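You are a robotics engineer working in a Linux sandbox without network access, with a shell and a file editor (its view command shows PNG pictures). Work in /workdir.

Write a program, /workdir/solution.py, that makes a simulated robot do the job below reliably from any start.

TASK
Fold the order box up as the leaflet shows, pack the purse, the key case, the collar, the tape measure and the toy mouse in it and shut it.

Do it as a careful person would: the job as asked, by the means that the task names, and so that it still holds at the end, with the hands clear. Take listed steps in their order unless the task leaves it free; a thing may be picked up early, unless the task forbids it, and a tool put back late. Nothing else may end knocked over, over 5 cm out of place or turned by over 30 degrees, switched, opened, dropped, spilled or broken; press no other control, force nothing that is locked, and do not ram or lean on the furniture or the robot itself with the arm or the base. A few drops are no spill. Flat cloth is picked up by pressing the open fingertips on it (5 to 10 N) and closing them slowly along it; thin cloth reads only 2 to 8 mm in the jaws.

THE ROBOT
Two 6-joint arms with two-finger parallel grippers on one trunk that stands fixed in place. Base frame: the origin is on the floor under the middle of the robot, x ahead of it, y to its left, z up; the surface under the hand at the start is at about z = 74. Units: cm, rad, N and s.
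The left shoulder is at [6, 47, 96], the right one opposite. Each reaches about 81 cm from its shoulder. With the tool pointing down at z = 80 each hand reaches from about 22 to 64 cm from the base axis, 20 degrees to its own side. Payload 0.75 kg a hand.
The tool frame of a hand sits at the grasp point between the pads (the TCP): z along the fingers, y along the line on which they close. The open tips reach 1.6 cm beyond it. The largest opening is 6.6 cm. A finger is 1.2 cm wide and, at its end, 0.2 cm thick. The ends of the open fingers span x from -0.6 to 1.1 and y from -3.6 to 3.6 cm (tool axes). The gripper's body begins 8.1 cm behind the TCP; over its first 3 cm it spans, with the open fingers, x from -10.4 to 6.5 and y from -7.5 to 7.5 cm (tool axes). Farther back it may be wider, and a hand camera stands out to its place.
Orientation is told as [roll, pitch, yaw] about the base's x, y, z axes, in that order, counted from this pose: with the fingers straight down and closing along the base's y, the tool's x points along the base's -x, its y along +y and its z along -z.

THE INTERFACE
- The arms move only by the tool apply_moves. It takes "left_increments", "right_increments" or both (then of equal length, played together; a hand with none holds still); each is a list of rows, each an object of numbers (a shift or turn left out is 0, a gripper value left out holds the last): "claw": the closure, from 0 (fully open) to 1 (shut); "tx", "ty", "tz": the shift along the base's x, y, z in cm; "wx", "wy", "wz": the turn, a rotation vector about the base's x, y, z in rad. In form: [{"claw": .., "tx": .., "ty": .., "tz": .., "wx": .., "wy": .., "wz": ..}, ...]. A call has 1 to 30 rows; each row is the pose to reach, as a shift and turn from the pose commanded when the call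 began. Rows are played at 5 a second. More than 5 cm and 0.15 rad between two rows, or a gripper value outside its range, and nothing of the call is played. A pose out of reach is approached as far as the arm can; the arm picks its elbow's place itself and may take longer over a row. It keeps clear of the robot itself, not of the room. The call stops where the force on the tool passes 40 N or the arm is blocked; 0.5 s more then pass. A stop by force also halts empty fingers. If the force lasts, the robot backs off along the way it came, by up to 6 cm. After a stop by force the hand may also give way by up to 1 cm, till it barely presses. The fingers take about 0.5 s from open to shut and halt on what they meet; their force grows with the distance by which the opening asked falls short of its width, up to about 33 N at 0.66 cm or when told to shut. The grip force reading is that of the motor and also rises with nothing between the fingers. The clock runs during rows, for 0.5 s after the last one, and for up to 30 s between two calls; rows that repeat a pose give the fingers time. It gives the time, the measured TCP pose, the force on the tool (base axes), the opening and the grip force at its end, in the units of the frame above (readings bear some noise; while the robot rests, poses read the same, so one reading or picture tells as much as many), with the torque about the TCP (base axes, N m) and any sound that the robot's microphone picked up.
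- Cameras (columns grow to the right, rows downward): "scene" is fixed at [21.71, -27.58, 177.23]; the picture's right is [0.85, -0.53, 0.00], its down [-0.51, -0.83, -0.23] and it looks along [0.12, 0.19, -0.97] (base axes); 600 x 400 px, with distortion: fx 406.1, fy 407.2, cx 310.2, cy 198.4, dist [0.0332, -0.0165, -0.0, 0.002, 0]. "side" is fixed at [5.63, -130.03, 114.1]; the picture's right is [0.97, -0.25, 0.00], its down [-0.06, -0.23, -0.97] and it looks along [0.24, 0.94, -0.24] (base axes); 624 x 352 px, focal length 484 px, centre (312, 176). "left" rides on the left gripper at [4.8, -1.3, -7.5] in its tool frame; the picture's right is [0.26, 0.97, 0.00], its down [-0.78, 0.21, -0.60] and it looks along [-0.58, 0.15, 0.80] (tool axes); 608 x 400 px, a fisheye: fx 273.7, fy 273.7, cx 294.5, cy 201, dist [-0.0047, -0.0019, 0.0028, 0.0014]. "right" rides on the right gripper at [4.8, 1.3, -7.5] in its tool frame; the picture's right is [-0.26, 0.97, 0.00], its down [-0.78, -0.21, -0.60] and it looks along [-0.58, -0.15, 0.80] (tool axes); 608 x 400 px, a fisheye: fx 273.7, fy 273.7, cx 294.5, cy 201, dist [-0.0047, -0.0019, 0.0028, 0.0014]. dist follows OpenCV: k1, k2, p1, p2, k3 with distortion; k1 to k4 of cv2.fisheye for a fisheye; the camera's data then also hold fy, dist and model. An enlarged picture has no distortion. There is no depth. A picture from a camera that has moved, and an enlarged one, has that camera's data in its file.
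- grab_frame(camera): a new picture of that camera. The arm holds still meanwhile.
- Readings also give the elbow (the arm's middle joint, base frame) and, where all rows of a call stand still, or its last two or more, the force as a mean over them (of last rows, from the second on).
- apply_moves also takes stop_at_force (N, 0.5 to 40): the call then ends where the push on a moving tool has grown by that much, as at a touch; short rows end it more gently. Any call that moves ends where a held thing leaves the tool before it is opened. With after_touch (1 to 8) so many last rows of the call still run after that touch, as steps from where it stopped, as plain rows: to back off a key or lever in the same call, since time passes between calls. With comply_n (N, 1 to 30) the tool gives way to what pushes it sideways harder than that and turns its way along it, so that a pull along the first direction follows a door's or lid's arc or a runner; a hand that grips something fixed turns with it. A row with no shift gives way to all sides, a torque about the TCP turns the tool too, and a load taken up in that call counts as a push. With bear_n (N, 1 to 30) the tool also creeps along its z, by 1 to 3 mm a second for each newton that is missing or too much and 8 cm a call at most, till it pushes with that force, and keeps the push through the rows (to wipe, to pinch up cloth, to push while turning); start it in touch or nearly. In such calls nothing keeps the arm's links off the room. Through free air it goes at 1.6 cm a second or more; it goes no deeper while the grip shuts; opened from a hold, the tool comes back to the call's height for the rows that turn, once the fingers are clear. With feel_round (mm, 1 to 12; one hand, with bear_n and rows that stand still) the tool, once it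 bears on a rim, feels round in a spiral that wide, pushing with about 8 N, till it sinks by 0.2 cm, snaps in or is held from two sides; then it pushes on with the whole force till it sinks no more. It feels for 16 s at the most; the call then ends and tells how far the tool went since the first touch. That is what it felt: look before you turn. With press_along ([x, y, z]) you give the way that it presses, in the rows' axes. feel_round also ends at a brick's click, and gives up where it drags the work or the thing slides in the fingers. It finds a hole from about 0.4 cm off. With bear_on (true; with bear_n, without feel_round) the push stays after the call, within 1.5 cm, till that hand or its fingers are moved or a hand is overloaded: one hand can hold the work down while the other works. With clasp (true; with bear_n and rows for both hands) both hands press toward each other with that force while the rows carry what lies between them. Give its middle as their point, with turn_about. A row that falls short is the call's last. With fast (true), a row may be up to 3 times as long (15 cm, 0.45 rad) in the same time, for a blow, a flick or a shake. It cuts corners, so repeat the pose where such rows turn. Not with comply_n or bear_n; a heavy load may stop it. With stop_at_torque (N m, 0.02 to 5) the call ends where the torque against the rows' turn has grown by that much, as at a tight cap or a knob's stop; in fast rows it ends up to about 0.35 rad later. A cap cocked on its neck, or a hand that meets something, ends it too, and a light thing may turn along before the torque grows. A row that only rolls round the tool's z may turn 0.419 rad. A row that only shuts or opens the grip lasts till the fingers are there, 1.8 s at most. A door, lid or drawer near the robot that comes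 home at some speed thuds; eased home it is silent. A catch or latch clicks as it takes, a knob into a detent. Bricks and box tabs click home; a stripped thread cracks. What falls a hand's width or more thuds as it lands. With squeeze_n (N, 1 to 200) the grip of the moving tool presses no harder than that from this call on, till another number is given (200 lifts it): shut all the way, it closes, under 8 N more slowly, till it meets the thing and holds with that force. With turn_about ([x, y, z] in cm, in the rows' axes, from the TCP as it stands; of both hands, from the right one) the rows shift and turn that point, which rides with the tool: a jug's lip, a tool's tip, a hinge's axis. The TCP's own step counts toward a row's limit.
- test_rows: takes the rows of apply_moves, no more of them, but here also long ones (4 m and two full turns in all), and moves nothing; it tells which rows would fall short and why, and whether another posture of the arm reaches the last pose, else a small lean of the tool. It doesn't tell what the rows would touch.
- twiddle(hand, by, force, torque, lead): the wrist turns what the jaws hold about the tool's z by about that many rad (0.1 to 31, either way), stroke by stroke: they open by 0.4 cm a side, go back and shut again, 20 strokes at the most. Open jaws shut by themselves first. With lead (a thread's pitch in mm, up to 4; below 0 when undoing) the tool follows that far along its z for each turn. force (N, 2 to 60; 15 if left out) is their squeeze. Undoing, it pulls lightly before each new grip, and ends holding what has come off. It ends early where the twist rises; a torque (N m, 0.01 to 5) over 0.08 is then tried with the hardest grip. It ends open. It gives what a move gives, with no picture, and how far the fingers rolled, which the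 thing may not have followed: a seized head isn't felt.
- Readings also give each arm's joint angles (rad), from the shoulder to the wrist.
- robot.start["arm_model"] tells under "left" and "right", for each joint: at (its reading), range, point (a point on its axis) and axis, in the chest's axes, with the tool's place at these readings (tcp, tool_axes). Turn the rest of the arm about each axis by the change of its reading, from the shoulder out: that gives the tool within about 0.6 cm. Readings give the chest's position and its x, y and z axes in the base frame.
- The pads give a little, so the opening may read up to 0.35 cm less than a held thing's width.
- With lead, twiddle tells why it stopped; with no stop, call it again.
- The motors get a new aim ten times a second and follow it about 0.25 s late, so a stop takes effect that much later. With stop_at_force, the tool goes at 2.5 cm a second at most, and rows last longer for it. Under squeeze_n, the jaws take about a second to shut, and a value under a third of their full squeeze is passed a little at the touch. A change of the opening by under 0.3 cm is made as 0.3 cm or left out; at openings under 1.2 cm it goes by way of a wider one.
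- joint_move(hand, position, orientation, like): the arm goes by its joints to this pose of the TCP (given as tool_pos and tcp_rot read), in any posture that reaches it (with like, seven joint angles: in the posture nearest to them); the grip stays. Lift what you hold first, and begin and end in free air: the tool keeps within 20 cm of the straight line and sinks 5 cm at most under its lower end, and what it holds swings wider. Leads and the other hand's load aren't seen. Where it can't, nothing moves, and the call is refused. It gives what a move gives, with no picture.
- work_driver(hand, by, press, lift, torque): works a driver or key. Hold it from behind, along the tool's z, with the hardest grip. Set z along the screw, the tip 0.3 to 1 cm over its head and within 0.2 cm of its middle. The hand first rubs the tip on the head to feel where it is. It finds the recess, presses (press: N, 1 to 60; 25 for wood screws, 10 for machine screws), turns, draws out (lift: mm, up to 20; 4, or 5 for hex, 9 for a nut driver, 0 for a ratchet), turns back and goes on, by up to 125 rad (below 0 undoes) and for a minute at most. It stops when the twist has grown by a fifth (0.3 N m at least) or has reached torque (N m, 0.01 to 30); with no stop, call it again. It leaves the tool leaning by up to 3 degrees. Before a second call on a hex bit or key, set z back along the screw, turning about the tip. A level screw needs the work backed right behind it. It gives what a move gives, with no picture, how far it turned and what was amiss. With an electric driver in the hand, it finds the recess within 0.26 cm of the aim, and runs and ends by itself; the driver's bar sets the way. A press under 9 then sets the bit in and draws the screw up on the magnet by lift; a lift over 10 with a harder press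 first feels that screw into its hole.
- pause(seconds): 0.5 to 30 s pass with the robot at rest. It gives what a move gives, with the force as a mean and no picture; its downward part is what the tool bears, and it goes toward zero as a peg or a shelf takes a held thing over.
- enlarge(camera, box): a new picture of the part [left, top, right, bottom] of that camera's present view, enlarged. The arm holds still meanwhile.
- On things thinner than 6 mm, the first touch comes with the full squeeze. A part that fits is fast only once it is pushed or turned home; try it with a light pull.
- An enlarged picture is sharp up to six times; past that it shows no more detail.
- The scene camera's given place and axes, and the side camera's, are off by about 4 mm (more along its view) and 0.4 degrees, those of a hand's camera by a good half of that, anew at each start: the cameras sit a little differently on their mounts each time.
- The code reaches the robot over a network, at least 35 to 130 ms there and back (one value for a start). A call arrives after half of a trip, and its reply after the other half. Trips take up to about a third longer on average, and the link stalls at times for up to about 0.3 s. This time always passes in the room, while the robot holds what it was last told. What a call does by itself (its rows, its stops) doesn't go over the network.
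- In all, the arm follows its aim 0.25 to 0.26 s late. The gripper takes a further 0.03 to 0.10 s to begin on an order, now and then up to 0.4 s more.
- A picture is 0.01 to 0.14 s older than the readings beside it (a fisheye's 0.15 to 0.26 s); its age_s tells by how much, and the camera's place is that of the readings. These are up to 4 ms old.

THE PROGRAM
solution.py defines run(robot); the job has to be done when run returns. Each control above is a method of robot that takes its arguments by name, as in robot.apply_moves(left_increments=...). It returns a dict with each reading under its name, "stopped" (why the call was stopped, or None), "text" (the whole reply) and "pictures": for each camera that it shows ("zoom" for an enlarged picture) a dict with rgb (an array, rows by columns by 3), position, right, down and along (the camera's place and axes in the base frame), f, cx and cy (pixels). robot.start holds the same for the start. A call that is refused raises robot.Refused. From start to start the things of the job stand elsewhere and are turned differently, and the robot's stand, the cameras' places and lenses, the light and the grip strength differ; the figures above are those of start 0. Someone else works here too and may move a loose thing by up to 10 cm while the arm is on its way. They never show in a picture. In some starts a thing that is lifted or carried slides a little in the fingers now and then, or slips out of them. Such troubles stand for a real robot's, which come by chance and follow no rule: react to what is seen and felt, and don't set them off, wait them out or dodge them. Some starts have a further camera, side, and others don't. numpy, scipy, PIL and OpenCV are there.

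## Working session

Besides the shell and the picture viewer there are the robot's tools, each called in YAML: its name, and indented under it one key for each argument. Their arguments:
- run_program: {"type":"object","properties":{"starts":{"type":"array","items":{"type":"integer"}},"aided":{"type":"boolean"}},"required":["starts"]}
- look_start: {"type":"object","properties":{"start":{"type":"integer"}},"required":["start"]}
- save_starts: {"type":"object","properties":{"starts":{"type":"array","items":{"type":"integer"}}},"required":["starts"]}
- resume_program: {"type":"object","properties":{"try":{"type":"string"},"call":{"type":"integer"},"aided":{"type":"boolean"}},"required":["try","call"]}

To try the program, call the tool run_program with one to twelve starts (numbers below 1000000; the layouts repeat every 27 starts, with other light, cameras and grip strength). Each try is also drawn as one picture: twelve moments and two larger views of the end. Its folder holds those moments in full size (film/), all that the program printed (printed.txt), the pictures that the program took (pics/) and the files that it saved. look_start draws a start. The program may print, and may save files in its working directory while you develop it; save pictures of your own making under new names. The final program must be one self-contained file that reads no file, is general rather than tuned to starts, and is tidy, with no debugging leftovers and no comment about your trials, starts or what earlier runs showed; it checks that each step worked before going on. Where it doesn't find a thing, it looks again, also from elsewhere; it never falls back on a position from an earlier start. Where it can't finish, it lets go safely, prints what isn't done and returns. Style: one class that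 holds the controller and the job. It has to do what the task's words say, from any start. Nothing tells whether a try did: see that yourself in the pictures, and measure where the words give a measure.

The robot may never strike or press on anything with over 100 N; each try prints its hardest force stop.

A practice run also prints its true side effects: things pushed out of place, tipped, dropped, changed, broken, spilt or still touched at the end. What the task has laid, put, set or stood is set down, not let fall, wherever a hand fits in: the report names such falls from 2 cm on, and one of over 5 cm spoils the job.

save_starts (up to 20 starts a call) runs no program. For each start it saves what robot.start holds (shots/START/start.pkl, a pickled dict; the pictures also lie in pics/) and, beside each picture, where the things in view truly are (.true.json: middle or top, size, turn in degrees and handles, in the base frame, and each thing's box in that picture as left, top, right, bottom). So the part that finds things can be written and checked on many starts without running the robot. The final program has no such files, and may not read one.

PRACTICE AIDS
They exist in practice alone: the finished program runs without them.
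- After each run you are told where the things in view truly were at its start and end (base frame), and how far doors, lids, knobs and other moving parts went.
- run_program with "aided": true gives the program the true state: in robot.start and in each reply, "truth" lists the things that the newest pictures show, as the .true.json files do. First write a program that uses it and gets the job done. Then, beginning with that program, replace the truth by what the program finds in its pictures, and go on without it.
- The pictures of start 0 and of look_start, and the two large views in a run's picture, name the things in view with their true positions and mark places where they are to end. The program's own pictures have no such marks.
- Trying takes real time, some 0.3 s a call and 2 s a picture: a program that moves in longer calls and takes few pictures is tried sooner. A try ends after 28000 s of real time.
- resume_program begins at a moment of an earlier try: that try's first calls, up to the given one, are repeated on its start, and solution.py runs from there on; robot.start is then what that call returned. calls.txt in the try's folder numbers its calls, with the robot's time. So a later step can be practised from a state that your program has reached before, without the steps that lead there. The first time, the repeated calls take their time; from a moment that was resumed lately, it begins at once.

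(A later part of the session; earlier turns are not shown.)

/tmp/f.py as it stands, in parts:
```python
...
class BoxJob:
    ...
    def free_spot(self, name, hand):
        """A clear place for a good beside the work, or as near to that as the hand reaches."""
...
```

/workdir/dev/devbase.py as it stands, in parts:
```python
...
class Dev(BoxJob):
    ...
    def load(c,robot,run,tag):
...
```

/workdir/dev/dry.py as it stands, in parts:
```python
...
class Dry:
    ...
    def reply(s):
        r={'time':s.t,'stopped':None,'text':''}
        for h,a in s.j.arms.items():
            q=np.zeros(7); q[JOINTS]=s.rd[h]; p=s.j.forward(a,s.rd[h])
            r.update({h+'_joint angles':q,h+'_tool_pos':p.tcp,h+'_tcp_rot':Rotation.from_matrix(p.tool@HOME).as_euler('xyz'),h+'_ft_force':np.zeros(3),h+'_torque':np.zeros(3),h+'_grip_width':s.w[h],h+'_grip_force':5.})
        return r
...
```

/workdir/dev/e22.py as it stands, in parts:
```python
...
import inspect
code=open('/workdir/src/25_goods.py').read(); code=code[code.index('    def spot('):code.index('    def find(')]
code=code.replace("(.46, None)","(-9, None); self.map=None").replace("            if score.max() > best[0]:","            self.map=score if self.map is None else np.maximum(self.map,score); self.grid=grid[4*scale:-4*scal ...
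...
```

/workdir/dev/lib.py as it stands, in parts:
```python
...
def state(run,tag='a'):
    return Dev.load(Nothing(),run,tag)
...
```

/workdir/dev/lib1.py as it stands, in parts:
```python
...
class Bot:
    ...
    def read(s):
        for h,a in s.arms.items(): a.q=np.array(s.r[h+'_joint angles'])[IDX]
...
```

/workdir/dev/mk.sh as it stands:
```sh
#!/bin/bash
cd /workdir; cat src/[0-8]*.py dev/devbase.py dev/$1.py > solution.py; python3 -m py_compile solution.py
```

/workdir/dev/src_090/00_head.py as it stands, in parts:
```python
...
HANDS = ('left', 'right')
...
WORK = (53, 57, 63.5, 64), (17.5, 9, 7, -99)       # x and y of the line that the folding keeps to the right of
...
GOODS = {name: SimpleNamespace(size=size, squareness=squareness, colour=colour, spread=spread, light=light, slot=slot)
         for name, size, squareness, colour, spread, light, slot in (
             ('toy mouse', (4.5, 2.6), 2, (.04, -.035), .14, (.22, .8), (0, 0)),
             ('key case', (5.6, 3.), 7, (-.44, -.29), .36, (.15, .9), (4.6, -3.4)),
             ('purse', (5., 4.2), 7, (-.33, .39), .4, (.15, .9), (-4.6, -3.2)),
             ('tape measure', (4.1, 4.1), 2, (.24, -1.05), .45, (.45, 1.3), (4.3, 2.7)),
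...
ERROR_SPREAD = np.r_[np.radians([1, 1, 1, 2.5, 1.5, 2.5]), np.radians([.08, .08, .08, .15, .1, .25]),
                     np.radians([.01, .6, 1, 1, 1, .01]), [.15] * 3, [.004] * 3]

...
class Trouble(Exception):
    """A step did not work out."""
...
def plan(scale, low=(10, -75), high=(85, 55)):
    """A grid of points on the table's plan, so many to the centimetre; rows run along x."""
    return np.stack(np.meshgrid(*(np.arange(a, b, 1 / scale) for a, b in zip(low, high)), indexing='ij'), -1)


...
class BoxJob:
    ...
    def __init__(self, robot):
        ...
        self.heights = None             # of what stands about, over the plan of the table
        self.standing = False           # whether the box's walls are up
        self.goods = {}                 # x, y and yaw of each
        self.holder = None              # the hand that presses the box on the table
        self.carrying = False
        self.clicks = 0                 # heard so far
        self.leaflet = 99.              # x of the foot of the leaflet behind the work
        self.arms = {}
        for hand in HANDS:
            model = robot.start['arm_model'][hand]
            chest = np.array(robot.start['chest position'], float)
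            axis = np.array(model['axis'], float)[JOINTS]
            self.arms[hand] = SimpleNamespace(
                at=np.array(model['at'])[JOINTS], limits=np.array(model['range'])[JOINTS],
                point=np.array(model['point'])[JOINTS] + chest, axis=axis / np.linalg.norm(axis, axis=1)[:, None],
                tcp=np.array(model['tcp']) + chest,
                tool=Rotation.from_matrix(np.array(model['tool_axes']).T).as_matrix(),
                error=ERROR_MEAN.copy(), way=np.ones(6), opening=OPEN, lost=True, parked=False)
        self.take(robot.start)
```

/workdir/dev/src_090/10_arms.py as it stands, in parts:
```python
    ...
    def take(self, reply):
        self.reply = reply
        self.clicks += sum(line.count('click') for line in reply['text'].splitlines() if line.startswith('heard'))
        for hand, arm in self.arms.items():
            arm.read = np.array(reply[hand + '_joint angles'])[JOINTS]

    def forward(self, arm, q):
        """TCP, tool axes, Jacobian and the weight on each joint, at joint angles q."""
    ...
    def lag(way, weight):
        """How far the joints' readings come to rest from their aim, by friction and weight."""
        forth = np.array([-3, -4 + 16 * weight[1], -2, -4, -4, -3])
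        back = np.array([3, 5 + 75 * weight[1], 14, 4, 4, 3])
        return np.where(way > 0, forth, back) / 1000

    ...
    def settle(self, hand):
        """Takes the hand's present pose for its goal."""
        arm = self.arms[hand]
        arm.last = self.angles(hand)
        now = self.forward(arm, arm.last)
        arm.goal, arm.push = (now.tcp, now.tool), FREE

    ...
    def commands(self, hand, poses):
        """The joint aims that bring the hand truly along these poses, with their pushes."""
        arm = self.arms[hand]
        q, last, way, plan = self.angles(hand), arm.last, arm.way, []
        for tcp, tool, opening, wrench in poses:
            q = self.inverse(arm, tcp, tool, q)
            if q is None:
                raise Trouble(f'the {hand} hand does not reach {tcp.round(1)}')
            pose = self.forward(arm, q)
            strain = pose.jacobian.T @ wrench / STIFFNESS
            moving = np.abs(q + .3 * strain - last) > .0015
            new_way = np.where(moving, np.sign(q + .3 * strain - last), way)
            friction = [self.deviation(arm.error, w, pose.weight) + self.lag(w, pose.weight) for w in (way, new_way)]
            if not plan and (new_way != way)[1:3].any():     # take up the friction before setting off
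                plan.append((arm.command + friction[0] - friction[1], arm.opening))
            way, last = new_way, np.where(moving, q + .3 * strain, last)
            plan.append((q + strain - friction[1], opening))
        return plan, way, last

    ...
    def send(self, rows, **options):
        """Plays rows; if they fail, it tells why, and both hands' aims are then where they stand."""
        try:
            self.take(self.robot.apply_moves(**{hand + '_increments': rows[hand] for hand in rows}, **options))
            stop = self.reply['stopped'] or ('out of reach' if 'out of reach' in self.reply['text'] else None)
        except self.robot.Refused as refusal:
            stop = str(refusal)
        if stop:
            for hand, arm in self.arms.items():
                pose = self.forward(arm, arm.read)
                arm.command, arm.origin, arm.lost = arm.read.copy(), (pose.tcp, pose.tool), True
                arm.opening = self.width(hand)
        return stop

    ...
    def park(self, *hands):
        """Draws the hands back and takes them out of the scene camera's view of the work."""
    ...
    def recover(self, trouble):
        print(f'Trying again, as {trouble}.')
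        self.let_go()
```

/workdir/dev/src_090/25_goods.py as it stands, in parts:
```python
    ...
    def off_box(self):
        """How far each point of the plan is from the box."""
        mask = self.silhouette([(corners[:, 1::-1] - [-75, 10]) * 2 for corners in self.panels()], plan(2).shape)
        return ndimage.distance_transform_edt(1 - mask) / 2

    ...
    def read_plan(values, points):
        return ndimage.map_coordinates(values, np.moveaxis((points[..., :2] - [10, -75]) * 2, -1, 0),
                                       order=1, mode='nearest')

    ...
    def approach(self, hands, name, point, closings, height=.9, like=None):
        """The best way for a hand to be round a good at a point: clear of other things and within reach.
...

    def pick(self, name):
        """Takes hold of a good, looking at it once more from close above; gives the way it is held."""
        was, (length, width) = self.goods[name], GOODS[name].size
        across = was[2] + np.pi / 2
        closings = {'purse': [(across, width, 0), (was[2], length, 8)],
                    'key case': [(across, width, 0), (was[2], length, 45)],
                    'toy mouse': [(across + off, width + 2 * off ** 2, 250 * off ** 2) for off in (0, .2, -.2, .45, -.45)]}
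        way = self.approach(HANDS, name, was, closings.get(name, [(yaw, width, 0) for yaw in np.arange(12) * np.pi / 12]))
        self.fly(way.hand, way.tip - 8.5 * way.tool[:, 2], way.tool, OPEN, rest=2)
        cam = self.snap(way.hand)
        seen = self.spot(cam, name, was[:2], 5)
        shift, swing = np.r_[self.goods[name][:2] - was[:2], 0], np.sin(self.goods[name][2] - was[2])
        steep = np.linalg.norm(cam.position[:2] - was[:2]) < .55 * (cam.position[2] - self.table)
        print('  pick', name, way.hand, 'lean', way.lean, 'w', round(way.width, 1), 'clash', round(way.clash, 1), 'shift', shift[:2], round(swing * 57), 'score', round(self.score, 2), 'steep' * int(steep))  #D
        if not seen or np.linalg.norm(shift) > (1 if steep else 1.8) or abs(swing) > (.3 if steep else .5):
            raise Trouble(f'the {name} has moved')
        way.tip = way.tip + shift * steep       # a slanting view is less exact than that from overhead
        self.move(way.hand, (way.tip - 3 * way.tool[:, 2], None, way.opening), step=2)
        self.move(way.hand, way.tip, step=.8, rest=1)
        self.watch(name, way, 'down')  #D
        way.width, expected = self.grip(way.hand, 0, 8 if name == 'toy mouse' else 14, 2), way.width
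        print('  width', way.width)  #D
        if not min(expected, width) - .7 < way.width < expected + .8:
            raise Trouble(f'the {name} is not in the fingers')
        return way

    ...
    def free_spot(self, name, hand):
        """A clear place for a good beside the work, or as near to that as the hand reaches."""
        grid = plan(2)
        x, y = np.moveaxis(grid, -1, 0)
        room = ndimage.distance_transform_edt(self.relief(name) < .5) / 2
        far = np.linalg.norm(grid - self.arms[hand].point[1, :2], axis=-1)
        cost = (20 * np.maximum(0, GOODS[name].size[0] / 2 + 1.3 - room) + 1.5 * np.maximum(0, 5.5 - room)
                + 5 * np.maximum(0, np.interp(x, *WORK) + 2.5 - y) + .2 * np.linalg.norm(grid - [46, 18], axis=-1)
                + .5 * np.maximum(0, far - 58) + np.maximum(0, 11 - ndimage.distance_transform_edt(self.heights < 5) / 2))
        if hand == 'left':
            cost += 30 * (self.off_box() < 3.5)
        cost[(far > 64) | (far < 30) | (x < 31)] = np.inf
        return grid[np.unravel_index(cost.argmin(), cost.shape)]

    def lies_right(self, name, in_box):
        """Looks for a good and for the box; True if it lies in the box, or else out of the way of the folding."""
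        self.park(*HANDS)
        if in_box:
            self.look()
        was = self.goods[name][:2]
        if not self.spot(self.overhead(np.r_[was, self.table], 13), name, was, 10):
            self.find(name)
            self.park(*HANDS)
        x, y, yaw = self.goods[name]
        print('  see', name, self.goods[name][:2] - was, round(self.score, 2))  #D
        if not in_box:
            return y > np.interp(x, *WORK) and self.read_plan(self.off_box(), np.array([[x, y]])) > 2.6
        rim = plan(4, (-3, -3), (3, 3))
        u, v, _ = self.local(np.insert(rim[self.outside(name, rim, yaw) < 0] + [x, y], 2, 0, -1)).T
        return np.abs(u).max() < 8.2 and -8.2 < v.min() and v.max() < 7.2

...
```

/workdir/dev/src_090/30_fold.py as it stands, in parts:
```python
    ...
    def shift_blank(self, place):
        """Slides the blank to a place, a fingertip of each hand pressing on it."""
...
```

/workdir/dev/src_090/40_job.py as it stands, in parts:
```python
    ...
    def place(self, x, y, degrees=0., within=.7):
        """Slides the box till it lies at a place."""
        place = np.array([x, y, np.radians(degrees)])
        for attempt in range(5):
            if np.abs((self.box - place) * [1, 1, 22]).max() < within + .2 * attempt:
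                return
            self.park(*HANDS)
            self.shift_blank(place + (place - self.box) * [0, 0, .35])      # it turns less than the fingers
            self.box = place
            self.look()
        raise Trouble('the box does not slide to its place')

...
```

```bash
cd /workdir; python3 - <<'E'
import re
def sub(f,a,b):
    s=open(f).read(); assert s.count(a)==1,(f,a,s.count(a)); open(f,'w').write(s.replace(a,b))
A,S,G,F,J,H='src/10_arms.py','src/20_sight.py','src/25_goods.py','src/30_fold.py','src/40_job.py','src/00_head.py'
sub(A,"return np.where(way > 0, forth, back) / 1000","return ((way > 0) * forth + (way < 0) * back) / 1000")
sub(A,"""            plan.append((q + strain - friction[1], opening))
""","""            before, aim = plan[-1][0] if plan else arm.command, q + strain - friction[1]
            shift, swing = np.linalg.norm((pose.jacobian @ (aim - before)).reshape(2, 3), axis=1)
            plan += [(part, opening) for part in np.linspace(before, aim, int(max(shift / 4.8, swing / .145)) + 2)[1:]]
""")
sub(A,"""                for hand in HANDS:
                    self.settle(hand)
                raise Trouble(f'a move was stopped: {stop}')""","""                for hand, arm in self.arms.items():
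                    arm.way = np.zeros(6)
                    self.settle(hand)
                raise Trouble(f'a move was stopped: {stop}')""")
sub(A,"""            stop = self.reply['stopped'] or ('out of reach' if 'out of reach' in self.reply['text'] else None)
""","""            stop = self.reply['stopped']
            for short in re.finditer(r'short by ([\\d.]+) cm and ([\\d.]+) rad', self.reply['text']):
                stop = stop or (short[0] if float(short[1]) > 1 or float(short[2]) > .1 else None)
                for hand in rows:
                    self.arms[hand].lost = True
""")
sub(H,"[.15] * 3, [.004] * 3]","[.22] * 3, [.0045] * 3]")
sub(G,'''    def pick(self, name):
        """Takes hold of a good, looking at it once more from close above; gives the way it is held."""
        was, (length, width) = self.goods[name], GOODS[name].size
        across = was[2] + np.pi / 2
        closings = {'purse': [(across, width, 0), (was[2], length, 8)],
                    'key case': [(across, width, 0), (was[2], length, 45)],
                    'toy mouse': [(across + off, width + 2 * off ** 2, 250 * off ** 2) for off in (0, .2, -.2, .45, -.45)]}
        way = self.approach(HANDS, name, was, closings.get(name, [(yaw, width, 0) for yaw in np.arange(12) * np.pi / 12]))
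''','''    def grasp(self, name):
        """The best way to take a good as it lies."""
        place, (length, width) = self.goods[name], GOODS[name].size
        across = place[2] + np.pi / 2
        closings = {'purse': [(across, width, 0), (place[2], length, 8)],
                    'key case': [(across, width, 0), (place[2], length, 45)],
                    'toy mouse': [(across + off, width + 2 * off ** 2, 250 * off ** 2) for off in (0, .2, -.2, .45, -.45)]}
        return self.approach(HANDS, name, place, closings.get(name, [(yaw, width, 0) for yaw in np.arange(12) * np.pi / 12]))

    def pick(self, name):
        """Takes hold of a good, looking at it once more from close above; gives the way it is held."""
        was, way = self.goods[name], self.grasp(name)
''')
sub(G,"if not min(expected, width) - .7 <","if not GOODS[name].size[1] - .7 <")
sub(G,'''        """A clear place for a good beside the work, or as near to that as the hand reaches."""''','''        """A clear place for a good: beside the work, or, for the right hand, where the left one can take it over."""''')
sub(G,'''        far = np.linalg.norm(grid - self.arms[hand].point[1, :2], axis=-1)
        cost = (20 * np.maximum(0, GOODS[name].size[0] / 2 + 1.3 - room) + 1.5 * np.maximum(0, 5.5 - room)
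                + 5 * np.maximum(0, np.interp(x, *WORK) + 2.5 - y) + .2 * np.linalg.norm(grid - [46, 18], axis=-1)
                + .5 * np.maximum(0, far - 58) + np.maximum(0, 11 - ndimage.distance_transform_edt(self.heights < 5) / 2))
        if hand == 'left':
            cost += 30 * (self.off_box() < 3.5)
        cost[(far > 64) | (far < 30) | (x < 31)] = np.inf
''','''        far = {side: np.linalg.norm(grid - arm.point[1, :2], axis=-1) for side, arm in self.arms.items()}
        cost = (20 * np.maximum(0, GOODS[name].size[0] / 2 + 1.3 - room) + 1.5 * np.maximum(0, 5.5 - room)
                + .2 * np.linalg.norm(grid - [46, 18], axis=-1) + .5 * np.maximum(0, far[hand] - 58)
                + np.maximum(0, 11 - ndimage.distance_transform_edt(self.heights < 5) / 2))
        if hand == 'left':
            cost += 30 * (self.off_box() < 3.5) + 5 * np.maximum(0, np.interp(x, *WORK) + 2.5 - y)
        else:
            cost += (30 if self.standing else 3) * (self.off_box() < 3.5) + 2 * np.maximum(0, far['left'] - 57)
        cost[(far[hand] > 64) | (far[hand] < 30) | (x < 31)] = np.inf
''')
sub(G,'''        """Looks for a good and for the box; True if it lies in the box, or else out of the way of the folding."""''','''        """Looks for a good; True if it lies in the box, or else clear of the folding and handy to the left hand."""''')
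sub(G,'''            return y > np.interp(x, *WORK) and self.read_plan(self.off_box(), np.array([[x, y]])) > 2.6
''','''            clear = y > np.interp(x, *WORK) and self.read_plan(self.off_box(), np.array([[x, y]])) > 2.6
            return clear and self.grasp(name).hand == 'left'
''')
sub(J,'''        for attempt in range(5):
            if np.abs((self.box - place) * [1, 1, 22]).max() < within + .2 * attempt:
                return
            self.park(*HANDS)
            self.shift_blank(place + (place - self.box) * [0, 0, .35])      # it turns less than the fingers
            self.box = place
''','''        for attempt in range(9):
            if np.abs((self.box - place) * [1, 1, 22]).max() < within + min(.2 * attempt, .7):
                return
            self.park(*HANDS)
            try:
                self.shift_blank(place + (place - self.box) * [0, 0, .35])      # it turns less than the fingers
                self.box = place
            except Trouble as trouble:
                self.recover(trouble)
''')
E
grep -h "  lid " runs/090*/log.txt; sed -n '/def set_down/,/def free_spot/p' src/25_goods.py | head -5
```

```text
  lid [106 105  96  96  94 102 106 103  90  95 103 101 101  98  94  87  65  51  55  54] 8.399999999999999
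  lid [104 103  98  88  89  96 105 103  93  89 104 104 105 102 100  92  79  43  45  46] 8.399999999999999
  lid [103 103  97  87  89  96 103 103  90  91 102 101 102 100  98  88  79  48  51  51] 8.799999999999999
  lid [94 91 83 86 82 95 95 88 81 93 94 94 93 92 84 79 46 47 48 47] 8.399999999999999
  lid [93 93 93 90 81 79 84 94 92 81 80 93 92 92 90 87 81 56 44 48] 8.799999999999999
  lid [98 98 91 87 87 94 99 98 88 89 99 98 99 98 95 89 67 48 52 51] 8.399999999999999
  lid [105 102  93  92  87 104 105  99  83  99 104 104 104 103  96  56  89  71  47  51] 8.799999999999999
  lid [106 105 106 105 102  94  86 104 107 102  86  98 105 104 104 103  95  89  51  50] 9.2
  lid [104 103 104 101  92  98  91 104 104  97  90 103 103 103 101 101  94  90  49  51] 9.2
  lid [103  99  91  91  95 104 103  95  94 103 103 104 102 102  93  88  49  48  51  49] 8.399999999999999
  lid [103 102  95  91  91  98 104  99  83  95 104 103 103 101  96  91  67  49  52  52] 8.399999999999999
    def set_down(self, name, held, point, closings):
        """Carries a held good to a point, no higher than need be, and sets it down."""
        hand, heights = held.hand, ndimage.maximum_filter(self.relief(name), 17)
        way = self.approach([hand], name, point, [(yaw, held.width, 0) for yaw in closings], like=held.lean)
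        pitch = abs(np.sin(np.radians(way.lean - held.lean)))
```

```bash
cd /workdir; cat > dev/e31.py <<'E'
exec(open('/workdir/dev/lib.py').read())
j=state('090_start9','prepare')
base=j.heights.copy()
j.heights=np.zeros_like(base); j.heights[plan(2)[...,0]<18]=12
for s in range(27):
    T={}
    for f in glob.glob(f'shots/{s}/pics/*.true.json'):
        t_=json.load(open(f))
        for t in (t_ if isinstance(t_,list) else t_.get('things',[])): T[t['name']]=t
    j.goods={n:np.r_[T[n]['centre'][:2],np.radians(T[n].get('yaw',0))] for n in GOODS if n in T}
    b=T['order box']; j.box=np.r_[b['centre'][:2],np.radians(b['yaw']%360-180)]
    out=[]
    for n in list(j.goods):
        try:
            w=j.grasp(n)
            if w.hand=='right' or abs(w.lean)>20 or w.width>5.2:
                o=f'{n} {j.goods[n][:2].round()} {w.hand} {w.lean} w{w.width:.1f}'
                if w.hand=='right':
                    p=j.free_spot(n,'right'); o+=f' -> {p} off {j.read_plan(j.off_box(),p[None])[0]:.1f} L{np.linalg.norm(p-[6,47]):.0f}'
                out.append(o)
        except Trouble as e: out.append('!!'+str(e))
    print(s,(j.box*[1,1,57.3]).round(),len(j.goods),' | '.join(out))
E
python3 dev/e31.py
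```

```text
0 [ 34. -15. -20.] 5 
1 [ 42. -14.  -8.] 5 tape measure [70. 20.] left -29 w4.1
2 [ 31. -14.  -2.] 5 tape measure [57. -8.] right -16 w4.1 -> [44.  4.] off 3.5 L57
3 [ 45. -16. -22.] 5 
4 [43. -7. -3.] 5 purse [70. 17.] left -39 w5.0
5 [ 41. -21.  21.] 5 toy mouse [54.  1.] left 23 w2.6 | purse [60. 11.] left -23 w5.0
6 [ 42.  -2. -26.] 5 
7 [ 34. -17. -17.] 5 key case [61.  8.] left -29 w5.6
8 [ 36. -27.  31.] 5 
9 [ 33. -17. -20.] 5 toy mouse [57.  1.] right -34 w2.6 -> [33.5  7.5] off 3.5 L48
10 [ 40. -11. -14.] 5 key case [23.  7.] left 23 w3.0
11 [ 42. -13.  -6.] 5 key case [60.  8.] left -23 w3.0
12 [ 48. -12.   1.] 5 
13 [ 38. -12. -23.] 5 toy mouse [64.  8.] left -34 w2.7
14 [ 48. -17.   6.] 5 
15 [ 39. -14. -20.] 5 
16 [35.  6. -4.] 5 toy mouse [66. 20.] left 23 w2.6
17 [ 37. -12.  -1.] 5 
18 [ 38. -15.  26.] 5 toy mouse [64. 17.] left -23 w2.6
19 [ 40. -16.   4.] 5 toy mouse [60. -6.] right 29 w2.7 -> [37.  2.] off 0.0 L55 | purse [62.  9.] left -29 w4.2
20 [45.  0.  7.] 5 toy mouse [65. 21.] left -23 w2.7
21 [ 43. -12. -14.] 5 
22 [38. -3.  3.] 5 tape measure [61.  9.] left -23 w4.1
23 [45. -2.  0.] 5 
24 [ 36. -14.  -3.] 5 
25 [ 50. -17.   2.] 5 toy mouse [62.  9.] left 23 w2.6 | key case [64. 17.] left -29 w3.0
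26 [ 35. -14.  -3.] 5 key case [68. 16.] left -34 w5.6
```

```bash
cd /workdir; dev/mk.sh x7 && timeout 550 python3 dev/dry2.py prepare close 62 0,0,0 2>&1 | tail -15 | cut -c1-200
```

```text
  File "/workdir/solution.py", line 1585, in stages
    try: getattr(j,k)()
         ~~~~~~~~~~~~^^
  File "/workdir/solution.py", line 1363, in prepare
    self.survey(hand)
    ~~~~~~~~~~~^^^^^^
  File "/workdir/solution.py", line 697, in survey
    self.search(self.overhead())
    ~~~~~~~~~~~^^^^^^^^^^^^^^^^^
  File "/workdir/solution.py", line 650, in search
    view = self.plan_view(cam, plan(2))
  File "/workdir/solution.py", line 630, in plan_view
    return sample(cam.image, project(cam, np.insert(grid, 2, self.table + height, -1))) + 4
                  ^^^^^^^^^
AttributeError: 'NoneType' object has no attribute 'image'
```

```bash
cd /workdir; cat dev/dry2.py | head -40; timeout 550 python3 dev/dry2.py start_creases raise_back 62 0,0,0 2>&1 | tail -15 | cut -c1-200
```

```text
#!/usr/bin/env python3
# dry run of stages: dry2.py FIRST LAST foot dx,dy,dyaw ...
import sys,glob,json
src=open('/workdir/dev/dry.py').read().replace("r=Dry(); G['run'](r); print('dry end t=',r.t)","")
exec(src)
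import io,contextlib
Dev.see=lambda *a,**k:None
def look(s): s.park(*(h for h in G['HANDS'] if h!=s.holder))
Dev.look=look; Dev.snap=lambda s,h:None; Dev.overhead=lambda *a:None
def judge(s,*a): s.clicks=2
Dev.spot=lambda *a:False; Dev.lid_is_down=lambda s:(s.press_lid(),True)[1]
Dev.judge=judge
def let_go(s): raise SystemError
Dev.let_go=let_go
first,last,foot=sys.argv[1:4]
for a in sys.argv[4:]:
    off=np.array(a.split(','),float)*[1,1,1/57.3]; r=Dry(); j=Dev.load(r,'073_start11','b'); j.leaflet=float(foot)
    def place(x,y,d=0,within=.7): j.park(*G['HANDS']); j.box=np.array([x,y,d/57.3])+off*within/.7
    j.place=place; j.pack=lambda:None
    if first in('turn_ears','lock_front'): place(min(40.5,j.leaflet-17.2),-8.2)
    if first in('raise_back','close'): place(38.8,4.8)
    bend=j.bend; j.bend=lambda name,*a,**k:(print("--",name),bend(name,*a,**k))
    o=io.StringIO()
    with contextlib.redirect_stdout(o):
        try: G['stages'](j,first,last)
        except SystemError: pass
    at='';print('#',a,'t',round(r.t))
    for l in o.getvalue().split('\n'):
        if l[:2] in('==','--'): at=l
        elif ('!!' in l and not ('table 1.' in l and float(l.split('platform')[1].split()[0])>1.5 and float(l.split('hands')[1].split()[0])>3 and float(l.split('elbow')[1].split()[0])>.5)) or 'FAIL' in l or 'TROUBLE' in l: print(at,l)
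# 0,0,0 t 632
-- inner wall   !! t=37 hands 57.0 table 0.9 platform 3.5 elbow 2.23 ['right']
-- near wing   !! t=504 hands 42.4 table 0.6 platform 12.6 elbow 0.98 ['left']
-- flap   !! t=570 hands 41.9 table 0.6 platform 12.6 elbow 0.99 ['left']
```

run_program:
  starts: [29,31,34,36,40,43,46,47,52,53,35,30]
  aided: true

```text
start 29: the program ran to its end; ended at 1334 s after 599 calls; force stops 0; side effects: none; picture: runs/091_start29/film.png
truly, at the start (base frame, cm): order box middle [31.0, -14.0, 74.1], turned 178.0 degrees; purse middle [32.9, 9.6, 74.9], turned 117.0 degrees; order box inside top [31.0, -14.1, 74.2], turned 178.0 degrees; key case middle [53.1, 6.6, 74.9], turned -153.0 degrees; collar middle [33.8, 1.6, 75.0], turned -94.0 degrees; tape measure middle [57.3, -8.4, 74.8], turned -54.0 degrees; toy mouse middle [24.0, 9.2, 74.9], turned -5.0 degrees; order box back wall middle [30.6, -25.1, 74.1], turned to -0.0 degrees (shut 90.0, open 0.0); order box left back ear middle [42.4, -25.5, 74.1], turned to 0.0 degrees (shut 90.0, open 0.0); order box left side middle [42.8, -14.4, 74.1], turned to 0.0 degrees (shut 90.0, open 0.0); order box lid middle [30.2, -35.9, 74.1], turned to -0.0 degrees (shut 90.0, open 0.0); order box left lid wing middle [41.1, -36.7, 74.1], turned to 0.0 degrees (shut 90.0, open 0.0); brass paw type middle [28.8, 15.0, 75.1], turned -90.0 degrees; order box right back ear middle [18.8, -24.6, 74.1], turned to 0.0 degrees (shut 90.0, open 0.0); brass h type middle [28.8, 20.5, 75.1], turned -90.0 degrees; brass e type middle [36.8, 15.0, 75.1], turned -90.0 degrees
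truly, at the end (base frame, cm): order box middle [38.5, 5.8, 74.1], turned -179.0 degrees; purse middle [33.2, 2.6, 75.1], turned -178.0 degrees; order box inside top [38.5, 5.7, 74.2], turned -179.0 degrees; key case middle [43.0, 2.7, 75.1], turned -179.0 degrees; collar middle [33.7, 8.7, 75.0], turned -81.0 degrees; tape measure middle [42.4, 8.8, 75.0], turned -21.0 degrees; toy mouse middle [38.2, 5.9, 75.1], turned -89.0 degrees; end stop middle [28.8, 38.2, 74.7], turned -90.0 degrees; thumb nut middle [28.8, 29.0, 74.8], turned -90.0 degrees; type holder middle [42.8, 34.5, 76.0], turned -90.0 degrees; oil bottle middle [22.3, -78.3, 77.9], turned -90.0 degrees; brass h type middle [28.8, 20.5, 75.1], turned -90.0 degrees; order box wall top middle [38.3, 14.1, 79.5], turned to 87.8 degrees (shut 90.0, open 0.0); brass paw type middle [28.8, 15.2, 75.1], turned -88.0 degrees; order box right front ear middle [32.1, 13.9, 76.8], turned to 89.6 degrees (shut 90.0, open 0.0); order box front wall middle [38.3, 14.3, 76.8], turned to 89.5 degrees (shut 90.0, open 0.0)
truly, parts that move: order box back wall turns from 90 (shut) to 0 (open) degrees: -0 at the start, -0.3 to 90.5 on the way, 87.9 at the end; order box left back ear turns from 90 (shut) to 0 (open) degrees: 0 at the start, -27.7 to 155.5 on the way, 89.6 at the end; order box left side turns from 90 (shut) to 0 (open) degrees: 0 at the start, 0 to 150 on the way, 89.8 at the end; order box lid turns from 90 (shut) to 0 (open) degrees: -0 at the start, -7.5 to 94 on the way, 94 at the end; order box left lid wing turns from 90 (shut) to 0 (open) degrees: 0 at the start, 0 to 165.1 on the way, 96.3 at the end; order box right back ear turns from 90 (shut) to 0 (open) degrees: 0 at the start, -39.2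 to 154.5 on the way, 89.5 at the end; order box right side turns from 90 (shut) to 0 (open) degrees: -0 at the start, -0 to 152.5 on the way, 89.9 at the end; order box lid flap turns from 90 (shut) to 0 (open) degrees: 0 at the start, 0 to 120.8 on the way, 85.9 at the end

start 31: the program ran to its end; ended at 1244 s after 567 calls; force stops 0; side effects: none; picture: runs/091_start31/film.png
truly, at the start (base frame, cm): order box middle [42.6, -7.2, 74.1], turned 177.0 degrees; purse middle [69.6, 16.9, 74.9], turned -94.0 degrees; order box inside top [42.6, -7.3, 74.2], turned 177.0 degrees; key case middle [57.1, 29.5, 74.9], turned 137.0 degrees; collar middle [30.9, 17.5, 74.8], turned 144.0 degrees; tape measure middle [48.4, 18.5, 74.8], turned -140.0 degrees; toy mouse middle [58.8, 14.4, 74.9], turned -17.0 degrees; order box right side middle [30.8, -6.6, 74.1], turned to 0.0 degrees (shut 90.0, open 0.0); order box right front ear middle [31.4, 4.5, 74.1], turned to -0.0 degrees (shut 90.0, open 0.0); order box right back ear middle [30.3, -17.7, 74.1], turned to 0.0 degrees (shut 90.0, open 0.0); order box front wall middle [43.2, 4.0, 74.1], turned to -0.0 degrees (shut 90.0, open 0.0); order box back wall middle [42.0, -18.4, 74.1], turned to -0.0 degrees (shut 90.0, open 0.0); order box wall top middle [43.3, 6.9, 74.1], turned to -0.0 degrees (shut 90.0, open 0.0); brass e type middle [41.8, 30.0, 75.1], turned -90.0 degrees; brass h type middle [33.8, 35.5, 75.1], turned -90.0 degrees; order box inner wall middle [43.5, 9.8, 74.1], turned to -0.0 degrees (shut 90.0, open 0.0)
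truly, at the end (base frame, cm): order box middle [38.8, 4.8, 74.1], turned -179.0 degrees; purse middle [33.7, 1.4, 75.1], turned -92.0 degrees; order box inside top [38.8, 4.7, 74.2], turned -179.0 degrees; key case middle [43.1, 1.5, 75.1], turned -179.0 degrees; collar middle [34.4, 7.5, 75.0], turned -153.0 degrees; tape measure middle [43.0, 7.6, 75.0], turned -138.0 degrees; toy mouse middle [38.6, 4.8, 75.1], turned -87.0 degrees; oil bottle middle [27.3, -63.3, 77.9], turned -90.0 degrees; thumb nut middle [33.8, 44.0, 74.8], turned -90.0 degrees; end stop middle [33.8, 53.2, 74.7], turned -90.0 degrees; brass h type middle [33.8, 35.5, 75.1], turned -90.0 degrees; brass paw type middle [33.8, 30.0, 75.1], turned -90.0 degrees; dubbin tin middle [27.3, -70.5, 75.4], turned -90.0 degrees; type holder middle [47.8, 49.5, 76.0], turned -90.0 degrees; brass e type middle [41.8, 30.0, 75.1], turned -90.0 degrees; brass s type middle [49.8, 30.0, 75.1], turned -90.0 degrees
truly, parts that move: order box right side turns from 90 (shut) to 0 (open) degrees: 0 at the start, 0 to 150.9 on the way, 90.1 at the end; order box right front ear turns from 90 (shut) to 0 (open) degrees: -0 at the start, -31.4 to 156.1 on the way, 89.6 at the end; order box right back ear turns from 90 (shut) to 0 (open) degrees: 0 at the start, -31.3 to 154.4 on the way, 89.5 at the end; order box front wall turns from 90 (shut) to 0 (open) degrees: -0 at the start, -0.2 to 90.5 on the way, 89.5 at the end; order box back wall turns from 90 (shut) to 0 (open) degrees: -0 at the start, -0.2 to 90.5 on the way, 87.9 at the end; order box wall top turns from 90 (shut) to 0 (open) degrees: -0 at the start, -0.2 to 101.4 on the way, 87.2 at the end; order box inner wall turns from 90 (shut) to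 0 (open) degrees: -0 at the start, -0.3 to 106.2 on the way, 92 at the end; order box lid flap turns from 90 (shut) to 0 (open) degrees: 0 at the start, 0 to 114.1 on the way, 85.8 at the end

start 34: the program ran to its end; ended at 1377 s after 622 calls; force stops 0; side effects: none; picture: runs/091_start34/film.png
truly, at the start (base frame, cm): order box middle [34.5, -16.6, 74.1], turned 163.0 degrees; purse middle [34.1, 12.8, 74.9], turned -177.0 degrees; order box inside top [34.5, -16.7, 74.2], turned 163.0 degrees; key case middle [61.1, 8.1, 74.9], turned -131.0 degrees; collar middle [27.3, 1.3, 75.0], turned 4.0 degrees; tape measure middle [25.8, 10.2, 74.8], turned 127.0 degrees; toy mouse middle [50.9, 8.7, 74.9], turned 6.0 degrees; brass e type middle [36.8, 20.0, 75.1], turned -90.0 degrees; brass paw type middle [28.8, 20.0, 75.1], turned -90.0 degrees; order box front wall middle [37.8, -5.9, 74.1], turned to -0.0 degrees (shut 90.0, open 0.0); order box wall top middle [38.7, -3.1, 74.1], turned to -0.0 degrees (shut 90.0, open 0.0); order box right side middle [23.2, -13.1, 74.1], turned to -0.0 degrees (shut 90.0, open 0.0); order box right front ear middle [26.6, -2.4, 74.1], turned to -0.0 degrees (shut 90.0, open 0.0); brass h type middle [28.8, 25.5, 75.1], turned -90.0 degrees; brass s type middle [44.8, 20.0, 75.1], turned -90.0 degrees; order box inner wall middle [39.6, -0.3, 74.1], turned to 0.0 degrees (shut 90.0, open 0.0)
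truly, at the end (base frame, cm): order box middle [39.1, 5.5, 74.1], turned 180.0 degrees; purse middle [33.9, 2.3, 75.1], turned -90.0 degrees; order box inside top [39.1, 5.4, 74.2], turned 180.0 degrees; key case middle [43.3, 2.0, 75.1], turned 179.0 degrees; collar middle [34.4, 8.7, 75.0], turned 5.0 degrees; tape measure middle [43.1, 8.2, 75.0], turned 94.0 degrees; toy mouse middle [38.7, 5.8, 75.1], turned 90.0 degrees; end stop middle [28.8, 43.2, 74.7], turned -90.0 degrees; thumb nut middle [28.8, 34.0, 74.8], turned -90.0 degrees; type holder middle [42.8, 39.5, 76.0], turned -90.0 degrees; oil bottle middle [22.3, -73.3, 77.9], turned -90.0 degrees; brass h type middle [28.8, 25.5, 75.1], turned -90.0 degrees; brass paw type middle [28.8, 20.0, 75.1], turned -90.0 degrees; brass e type middle [36.8, 20.0, 75.1], turned -90.0 degrees; dubbin tin middle [22.3, -80.5, 75.4], turned -90.0 degrees; order box wall top middle [39.2, 13.8, 79.5], turned to 88.1 degrees (shut 90.0, open 0.0)
truly, parts that move: order box front wall turns from 90 (shut) to 0 (open) degrees: -0 at the start, -0.2 to 90.5 on the way, 89.5 at the end; order box wall top turns from 90 (shut) to 0 (open) degrees: -0 at the start, -0.3 to 101.3 on the way, 88.1 at the end; order box right side turns from 90 (shut) to 0 (open) degrees: -0 at the start, -0 to 150.7 on the way, 89.8 at the end; order box right front ear turns from 90 (shut) to 0 (open) degrees: -0 at the start, -30.2 to 155.1 on the way, 89.6 at the end; order box inner wall turns from 90 (shut) to 0 (open) degrees: 0 at the start, -0.3 to 104.1 on the way, 91.1 at the end; order box lid flap turns from 90 (shut) to 0 (open) degrees: 0 at the start, 0 to 120.1 on the way, 85.9 at the end; order box lid turns from 90 (shut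) to 0 (open) degrees: 0 at the start, -4.4 to 94 on the way, 94 at the end; order box left lid wing turns from 90 (shut) to 0 (open) degrees: 0 at the start, 0 to 167.3 on the way, 97.6 at the end

start 36: the program ran to its end; ended at 1352 s after 617 calls; force stops 1, the hardest at 40 N; side effects: none; picture: runs/091_start36/film.png
truly, at the start (base frame, cm): order box middle [32.7, -17.2, 74.1], turned 160.0 degrees; purse middle [41.8, 8.5, 74.9], turned -178.0 degrees; order box inside top [32.7, -17.3, 74.2], turned 160.0 degrees; key case middle [43.4, 18.1, 74.9], turned 5.0 degrees; collar middle [25.2, 20.1, 74.8], turned -68.0 degrees; tape measure middle [57.0, 13.1, 74.8], turned -50.0 degrees; toy mouse middle [56.8, 0.8, 74.9], turned -140.0 degrees; brass e type middle [36.8, 30.0, 75.1], turned -90.0 degrees; order box left side middle [43.8, -21.2, 74.1], turned to -0.0 degrees (shut 90.0, open 0.0); brass s type middle [44.8, 30.0, 75.1], turned -90.0 degrees; brass paw type middle [28.8, 30.0, 75.1], turned -90.0 degrees; order box front wall middle [36.5, -6.6, 74.1], turned to -0.0 degrees (shut 90.0, open 0.0); order box left front ear middle [47.6, -10.7, 74.1], turned to -0.0 degrees (shut 90.0, open 0.0); order box back wall middle [28.9, -27.7, 74.1], turned to -0.0 degrees (shut 90.0, open 0.0); order box left back ear middle [40.0, -31.6, 74.1], turned to 0.0 degrees (shut 90.0, open 0.0); order box wall top middle [37.5, -3.9, 74.1], turned to -0.0 degrees (shut 90.0, open 0.0)
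truly, at the end (base frame, cm): order box middle [38.9, 5.9, 74.1], turned -177.0 degrees; purse middle [34.1, 2.6, 75.1], turned -178.0 degrees; order box inside top [38.9, 5.8, 74.2], turned -177.0 degrees; key case middle [42.7, 2.8, 75.1], turned 3.0 degrees; collar middle [34.3, 8.8, 75.0], turned -67.0 degrees; tape measure middle [42.4, 9.0, 75.0], turned -47.0 degrees; toy mouse middle [38.5, 6.0, 75.1], turned -87.0 degrees; thumb nut middle [28.8, 44.0, 74.8], turned -90.0 degrees; oil bottle middle [22.3, -63.3, 77.9], turned -90.0 degrees; end stop middle [28.8, 53.2, 74.7], turned -90.0 degrees; brass h type middle [28.8, 35.5, 75.1], turned -90.0 degrees; brass paw type middle [28.8, 30.0, 75.1], turned -90.0 degrees; type holder middle [42.8, 49.5, 76.0], turned -90.0 degrees; dubbin tin middle [22.3, -70.5, 75.4], turned -90.0 degrees; brass e type middle [36.8, 30.0, 75.1], turned -90.0 degrees; brass s type middle [44.8, 30.0, 75.1], turned -90.0 degrees
truly, parts that move: order box left side turns from 90 (shut) to 0 (open) degrees: -0 at the start, -0 to 150.8 on the way, 89.9 at the end; order box front wall turns from 90 (shut) to 0 (open) degrees: -0 at the start, -0.2 to 90.5 on the way, 89.5 at the end; order box left front ear turns from 90 (shut) to 0 (open) degrees: -0 at the start, -30.3 to 153.3 on the way, 89.6 at the end; order box back wall turns from 90 (shut) to 0 (open) degrees: -0 at the start, -1.1 to 90.5 on the way, 87.9 at the end; order box left back ear turns from 90 (shut) to 0 (open) degrees: 0 at the start, -30.2 to 155.2 on the way, 89.5 at the end; order box wall top turns from 90 (shut) to 0 (open) degrees: -0 at the start, -0.2 to 100.5 on the way, 88.1 at the end; order box lid flap turns from 90 (shut) to 0 (open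) degrees: 0 at the start, 0 to 122.4 on the way, 85.7 at the end; order box left lid wing turns from 90 (shut) to 0 (open) degrees: 0 at the start, 0 to 168 on the way, 97.9 at the end

start 40: the program ran to its end; ended at 1486 s after 669 calls; force stops 0; side effects: none; picture: runs/091_start40/film.png
truly, at the start (base frame, cm): order box middle [38.3, -12.3, 74.1], turned 157.0 degrees; purse middle [37.7, 14.9, 74.9], turned -87.0 degrees; order box inside top [38.3, -12.4, 74.2], turned 157.0 degrees; key case middle [49.5, 13.9, 74.9], turned -176.0 degrees; collar middle [24.1, 7.5, 74.8], turned -119.0 degrees; tape measure middle [24.8, 15.4, 74.8], turned -122.0 degrees; toy mouse middle [64.1, 8.5, 74.9], turned -90.0 degrees; order box left side middle [49.2, -16.9, 74.1], turned to -0.0 degrees (shut 90.0, open 0.0); order box front wall middle [42.7, -2.0, 74.1], turned to -0.0 degrees (shut 90.0, open 0.0); brass e type middle [36.8, 25.0, 75.1], turned -90.0 degrees; order box back wall middle [34.0, -22.6, 74.1], turned to -0.0 degrees (shut 90.0, open 0.0); order box wall top middle [43.8, 0.7, 74.1], turned to -0.0 degrees (shut 90.0, open 0.0); brass s type middle [44.8, 25.0, 75.1], turned -90.0 degrees; order box right side middle [27.4, -7.7, 74.1], turned to 0.0 degrees (shut 90.0, open 0.0); brass paw type middle [28.8, 25.0, 75.1], turned -90.0 degrees; order box left front ear middle [53.5, -6.6, 74.1], turned to -0.0 degrees (shut 90.0, open 0.0)
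truly, at the end (base frame, cm): order box middle [39.8, 4.6, 74.1], turned -179.0 degrees; purse middle [34.6, 1.6, 75.1], turned -179.0 degrees; order box inside top [39.8, 4.5, 74.2], turned -179.0 degrees; key case middle [44.1, 1.7, 75.1], turned -179.0 degrees; collar middle [35.3, 7.5, 75.0], turned -106.0 degrees; tape measure middle [43.5, 7.6, 75.0], turned -117.0 degrees; end stop middle [28.8, 48.2, 74.7], turned -90.0 degrees; thumb nut middle [28.8, 39.0, 74.8], turned -90.0 degrees; oil bottle middle [22.3, -68.3, 77.9], turned -90.0 degrees; brass h type middle [28.8, 30.5, 75.1], turned -90.0 degrees; type holder middle [42.8, 44.5, 76.0], turned -90.0 degrees; brass paw type middle [28.8, 25.0, 75.1], turned -90.0 degrees; brass e type middle [36.8, 25.0, 75.1], turned -90.0 degrees; dubbin tin middle [22.3, -75.5, 75.4], turned -90.0 degrees; brass s type middle [44.8, 25.0, 75.1], turned -90.0 degrees; order box wall top middle [39.6, 12.9, 79.5], turned to 88.2 degrees (shut 90.0, open 0.0)
truly, parts that move: order box left side turns from 90 (shut) to 0 (open) degrees: -0 at the start, -0 to 150.5 on the way, 89.8 at the end; order box front wall turns from 90 (shut) to 0 (open) degrees: -0 at the start, -0.2 to 90.5 on the way, 89.5 at the end; order box back wall turns from 90 (shut) to 0 (open) degrees: -0 at the start, -0.3 to 90.5 on the way, 87.9 at the end; order box wall top turns from 90 (shut) to 0 (open) degrees: -0 at the start, -0.2 to 100 on the way, 88.2 at the end; order box right side turns from 90 (shut) to 0 (open) degrees: 0 at the start, 0 to 151.7 on the way, 89.8 at the end; order box left front ear turns from 90 (shut) to 0 (open) degrees: -0 at the start, -29 to 152.2 on the way, 89.6 at the end; order box lid flap turns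 from 90 (shut) to 0 (open) degrees: 0 at the start, 0 to 119.8 on the way, 86.2 at the end; order box lid turns from 90 (shut) to 0 (open) degrees: 0 at the start, -0.9 to 93.7 on the way, 93.7 at the end

start 43: the program ran to its end; ended at 1222 s after 552 calls; force stops 0; side effects: none; picture: runs/091_start43/film.png
truly, at the start (base frame, cm): order box middle [35.0, 6.0, 74.1], turned 176.0 degrees; purse middle [32.0, 28.5, 75.1], turned -114.0 degrees; order box inside top [34.9, 5.9, 74.2], turned 176.0 degrees; key case middle [53.2, 26.2, 74.9], turned -47.0 degrees; collar middle [23.5, 28.0, 74.8], turned -140.0 degrees; tape measure middle [46.1, 23.9, 75.0], turned 107.0 degrees; toy mouse middle [65.9, 20.5, 74.9], turned -165.0 degrees; order box back wall middle [34.1, -5.2, 74.1], turned to -0.0 degrees (shut 90.0, open 0.0); order box right back ear middle [22.4, -4.2, 74.1], turned to 0.0 degrees (shut 90.0, open 0.0); order box right side middle [23.2, 6.8, 74.1], turned to -0.0 degrees (shut 90.0, open 0.0); order box lid middle [33.4, -15.9, 74.1], turned to 0.0 degrees (shut 90.0, open 0.0); order box right lid wing middle [22.5, -15.5, 74.1], turned to 0.0 degrees (shut 90.0, open 0.0); order box left back ear middle [45.9, -6.0, 74.1], turned to 0.0 degrees (shut 90.0, open 0.0); order box left side middle [46.7, 5.1, 74.1], turned to 0.0 degrees (shut 90.0, open 0.0); order box front wall middle [35.8, 17.1, 74.1], turned to -0.0 degrees (shut 90.0, open 0.0); order box right front ear middle [24.0, 17.9, 74.1], turned to -0.0 degrees (shut 90.0, open 0.0)
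truly, at the end (base frame, cm): order box middle [36.6, 2.2, 74.1], turned -179.0 degrees; purse middle [31.7, -1.1, 75.1], turned -179.0 degrees; order box inside top [36.6, 2.1, 74.2], turned -179.0 degrees; key case middle [41.0, -1.2, 75.1], turned 1.0 degrees; collar middle [32.0, 4.7, 75.0], turned 161.0 degrees; tape measure middle [40.4, 5.2, 75.0], turned 120.0 degrees; oil bottle middle [22.3, -58.3, 77.9], turned -90.0 degrees; thumb nut middle [28.8, 49.0, 74.8], turned -90.0 degrees; brass h type middle [28.8, 40.5, 75.1], turned -90.0 degrees; brass paw type middle [28.8, 35.0, 75.1], turned -90.0 degrees; dubbin tin middle [22.3, -65.5, 75.4], turned -90.0 degrees; end stop middle [28.8, 58.2, 74.7], turned -90.0 degrees; brass e type middle [36.8, 35.0, 75.1], turned -90.0 degrees; type holder middle [42.8, 54.5, 76.0], turned -90.0 degrees; brass s type middle [44.8, 35.0, 75.1], turned -90.0 degrees; horsehair brush middle [22.3, -79.2, 75.7], turned -95.0 degrees
truly, parts that move: order box back wall turns from 90 (shut) to 0 (open) degrees: -0 at the start, -0.2 to 90.5 on the way, 87.9 at the end; order box right back ear turns from 90 (shut) to 0 (open) degrees: 0 at the start, -34.1 to 154.2 on the way, 89.6 at the end; order box right side turns from 90 (shut) to 0 (open) degrees: -0 at the start, -0 to 151.5 on the way, 89.9 at the end; order box lid turns from 90 (shut) to 0 (open) degrees: 0 at the start, -7.8 to 93.9 on the way, 93.9 at the end; order box right lid wing turns from 90 (shut) to 0 (open) degrees: 0 at the start, 0 to 158.8 on the way, 92.7 at the end; order box left back ear turns from 90 (shut) to 0 (open) degrees: 0 at the start, -27.7 to 154 on the way, 89.5 at the end; order box left side turns from 90 (shut) to 0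 (open) degrees: 0 at the start, 0 to 150.2 on the way, 89.8 at the end; order box front wall turns from 90 (shut) to 0 (open) degrees: -0 at the start, -0.1 to 90.5 on the way, 89.5 at the end

start 46: the program ran to its end; ended at 1370 s after 638 calls; force stops 0; side effects: none; picture: runs/091_start46/film.png
truly, at the start (base frame, cm): order box middle [40.3, -15.5, 74.1], turned -176.0 degrees; purse middle [61.7, 9.2, 74.9], turned 176.0 degrees; order box inside top [40.3, -15.6, 74.2], turned -176.0 degrees; key case middle [37.3, 10.4, 74.9], turned -8.0 degrees; collar middle [24.5, 4.7, 74.8], turned -133.0 degrees; tape measure middle [51.9, 10.2, 74.8], turned 99.0 degrees; toy mouse middle [60.1, -6.5, 74.9], turned -5.0 degrees; brass paw type middle [33.8, 20.0, 75.1], turned -90.0 degrees; brass e type middle [41.8, 20.0, 75.1], turned -90.0 degrees; brass h type middle [33.8, 25.5, 75.1], turned -90.0 degrees; brass s type middle [49.8, 20.0, 75.1], turned -90.0 degrees; order box right side middle [28.5, -16.3, 74.1], turned to 0.0 degrees (shut 90.0, open 0.0); order box right front ear middle [27.8, -5.2, 74.1], turned to -0.0 degrees (shut 90.0, open 0.0); order box front wall middle [39.6, -4.4, 74.1], turned to -0.0 degrees (shut 90.0, open 0.0); thumb nut middle [33.8, 34.0, 74.8], turned -90.0 degrees; order box wall top middle [39.4, -1.4, 74.1], turned to -0.0 degrees (shut 90.0, open 0.0)
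truly, at the end (base frame, cm): order box middle [38.3, 5.0, 74.1], turned -179.0 degrees; purse middle [33.0, 1.9, 75.1], turned -179.0 degrees; order box inside top [38.3, 4.9, 74.2], turned -179.0 degrees; key case middle [42.6, 1.8, 75.1], turned 1.0 degrees; collar middle [33.8, 7.8, 75.0], turned -122.0 degrees; tape measure middle [42.4, 7.8, 75.0], turned 78.0 degrees; toy mouse middle [37.9, 5.4, 75.1], turned 87.0 degrees; end stop middle [33.8, 43.2, 74.7], turned -90.0 degrees; thumb nut middle [33.8, 34.0, 74.8], turned -90.0 degrees; oil bottle middle [27.3, -73.3, 77.9], turned -90.0 degrees; brass h type middle [33.8, 25.5, 75.1], turned -90.0 degrees; type holder middle [47.8, 39.5, 76.0], turned -90.0 degrees; brass paw type middle [33.8, 20.0, 75.1], turned -90.0 degrees; dubbin tin middle [27.3, -80.5, 75.4], turned -90.0 degrees; brass e type middle [41.8, 20.0, 75.1], turned -90.0 degrees; order box wall top middle [38.2, 13.3, 79.5], turned to 87.6 degrees (shut 90.0, open 0.0)
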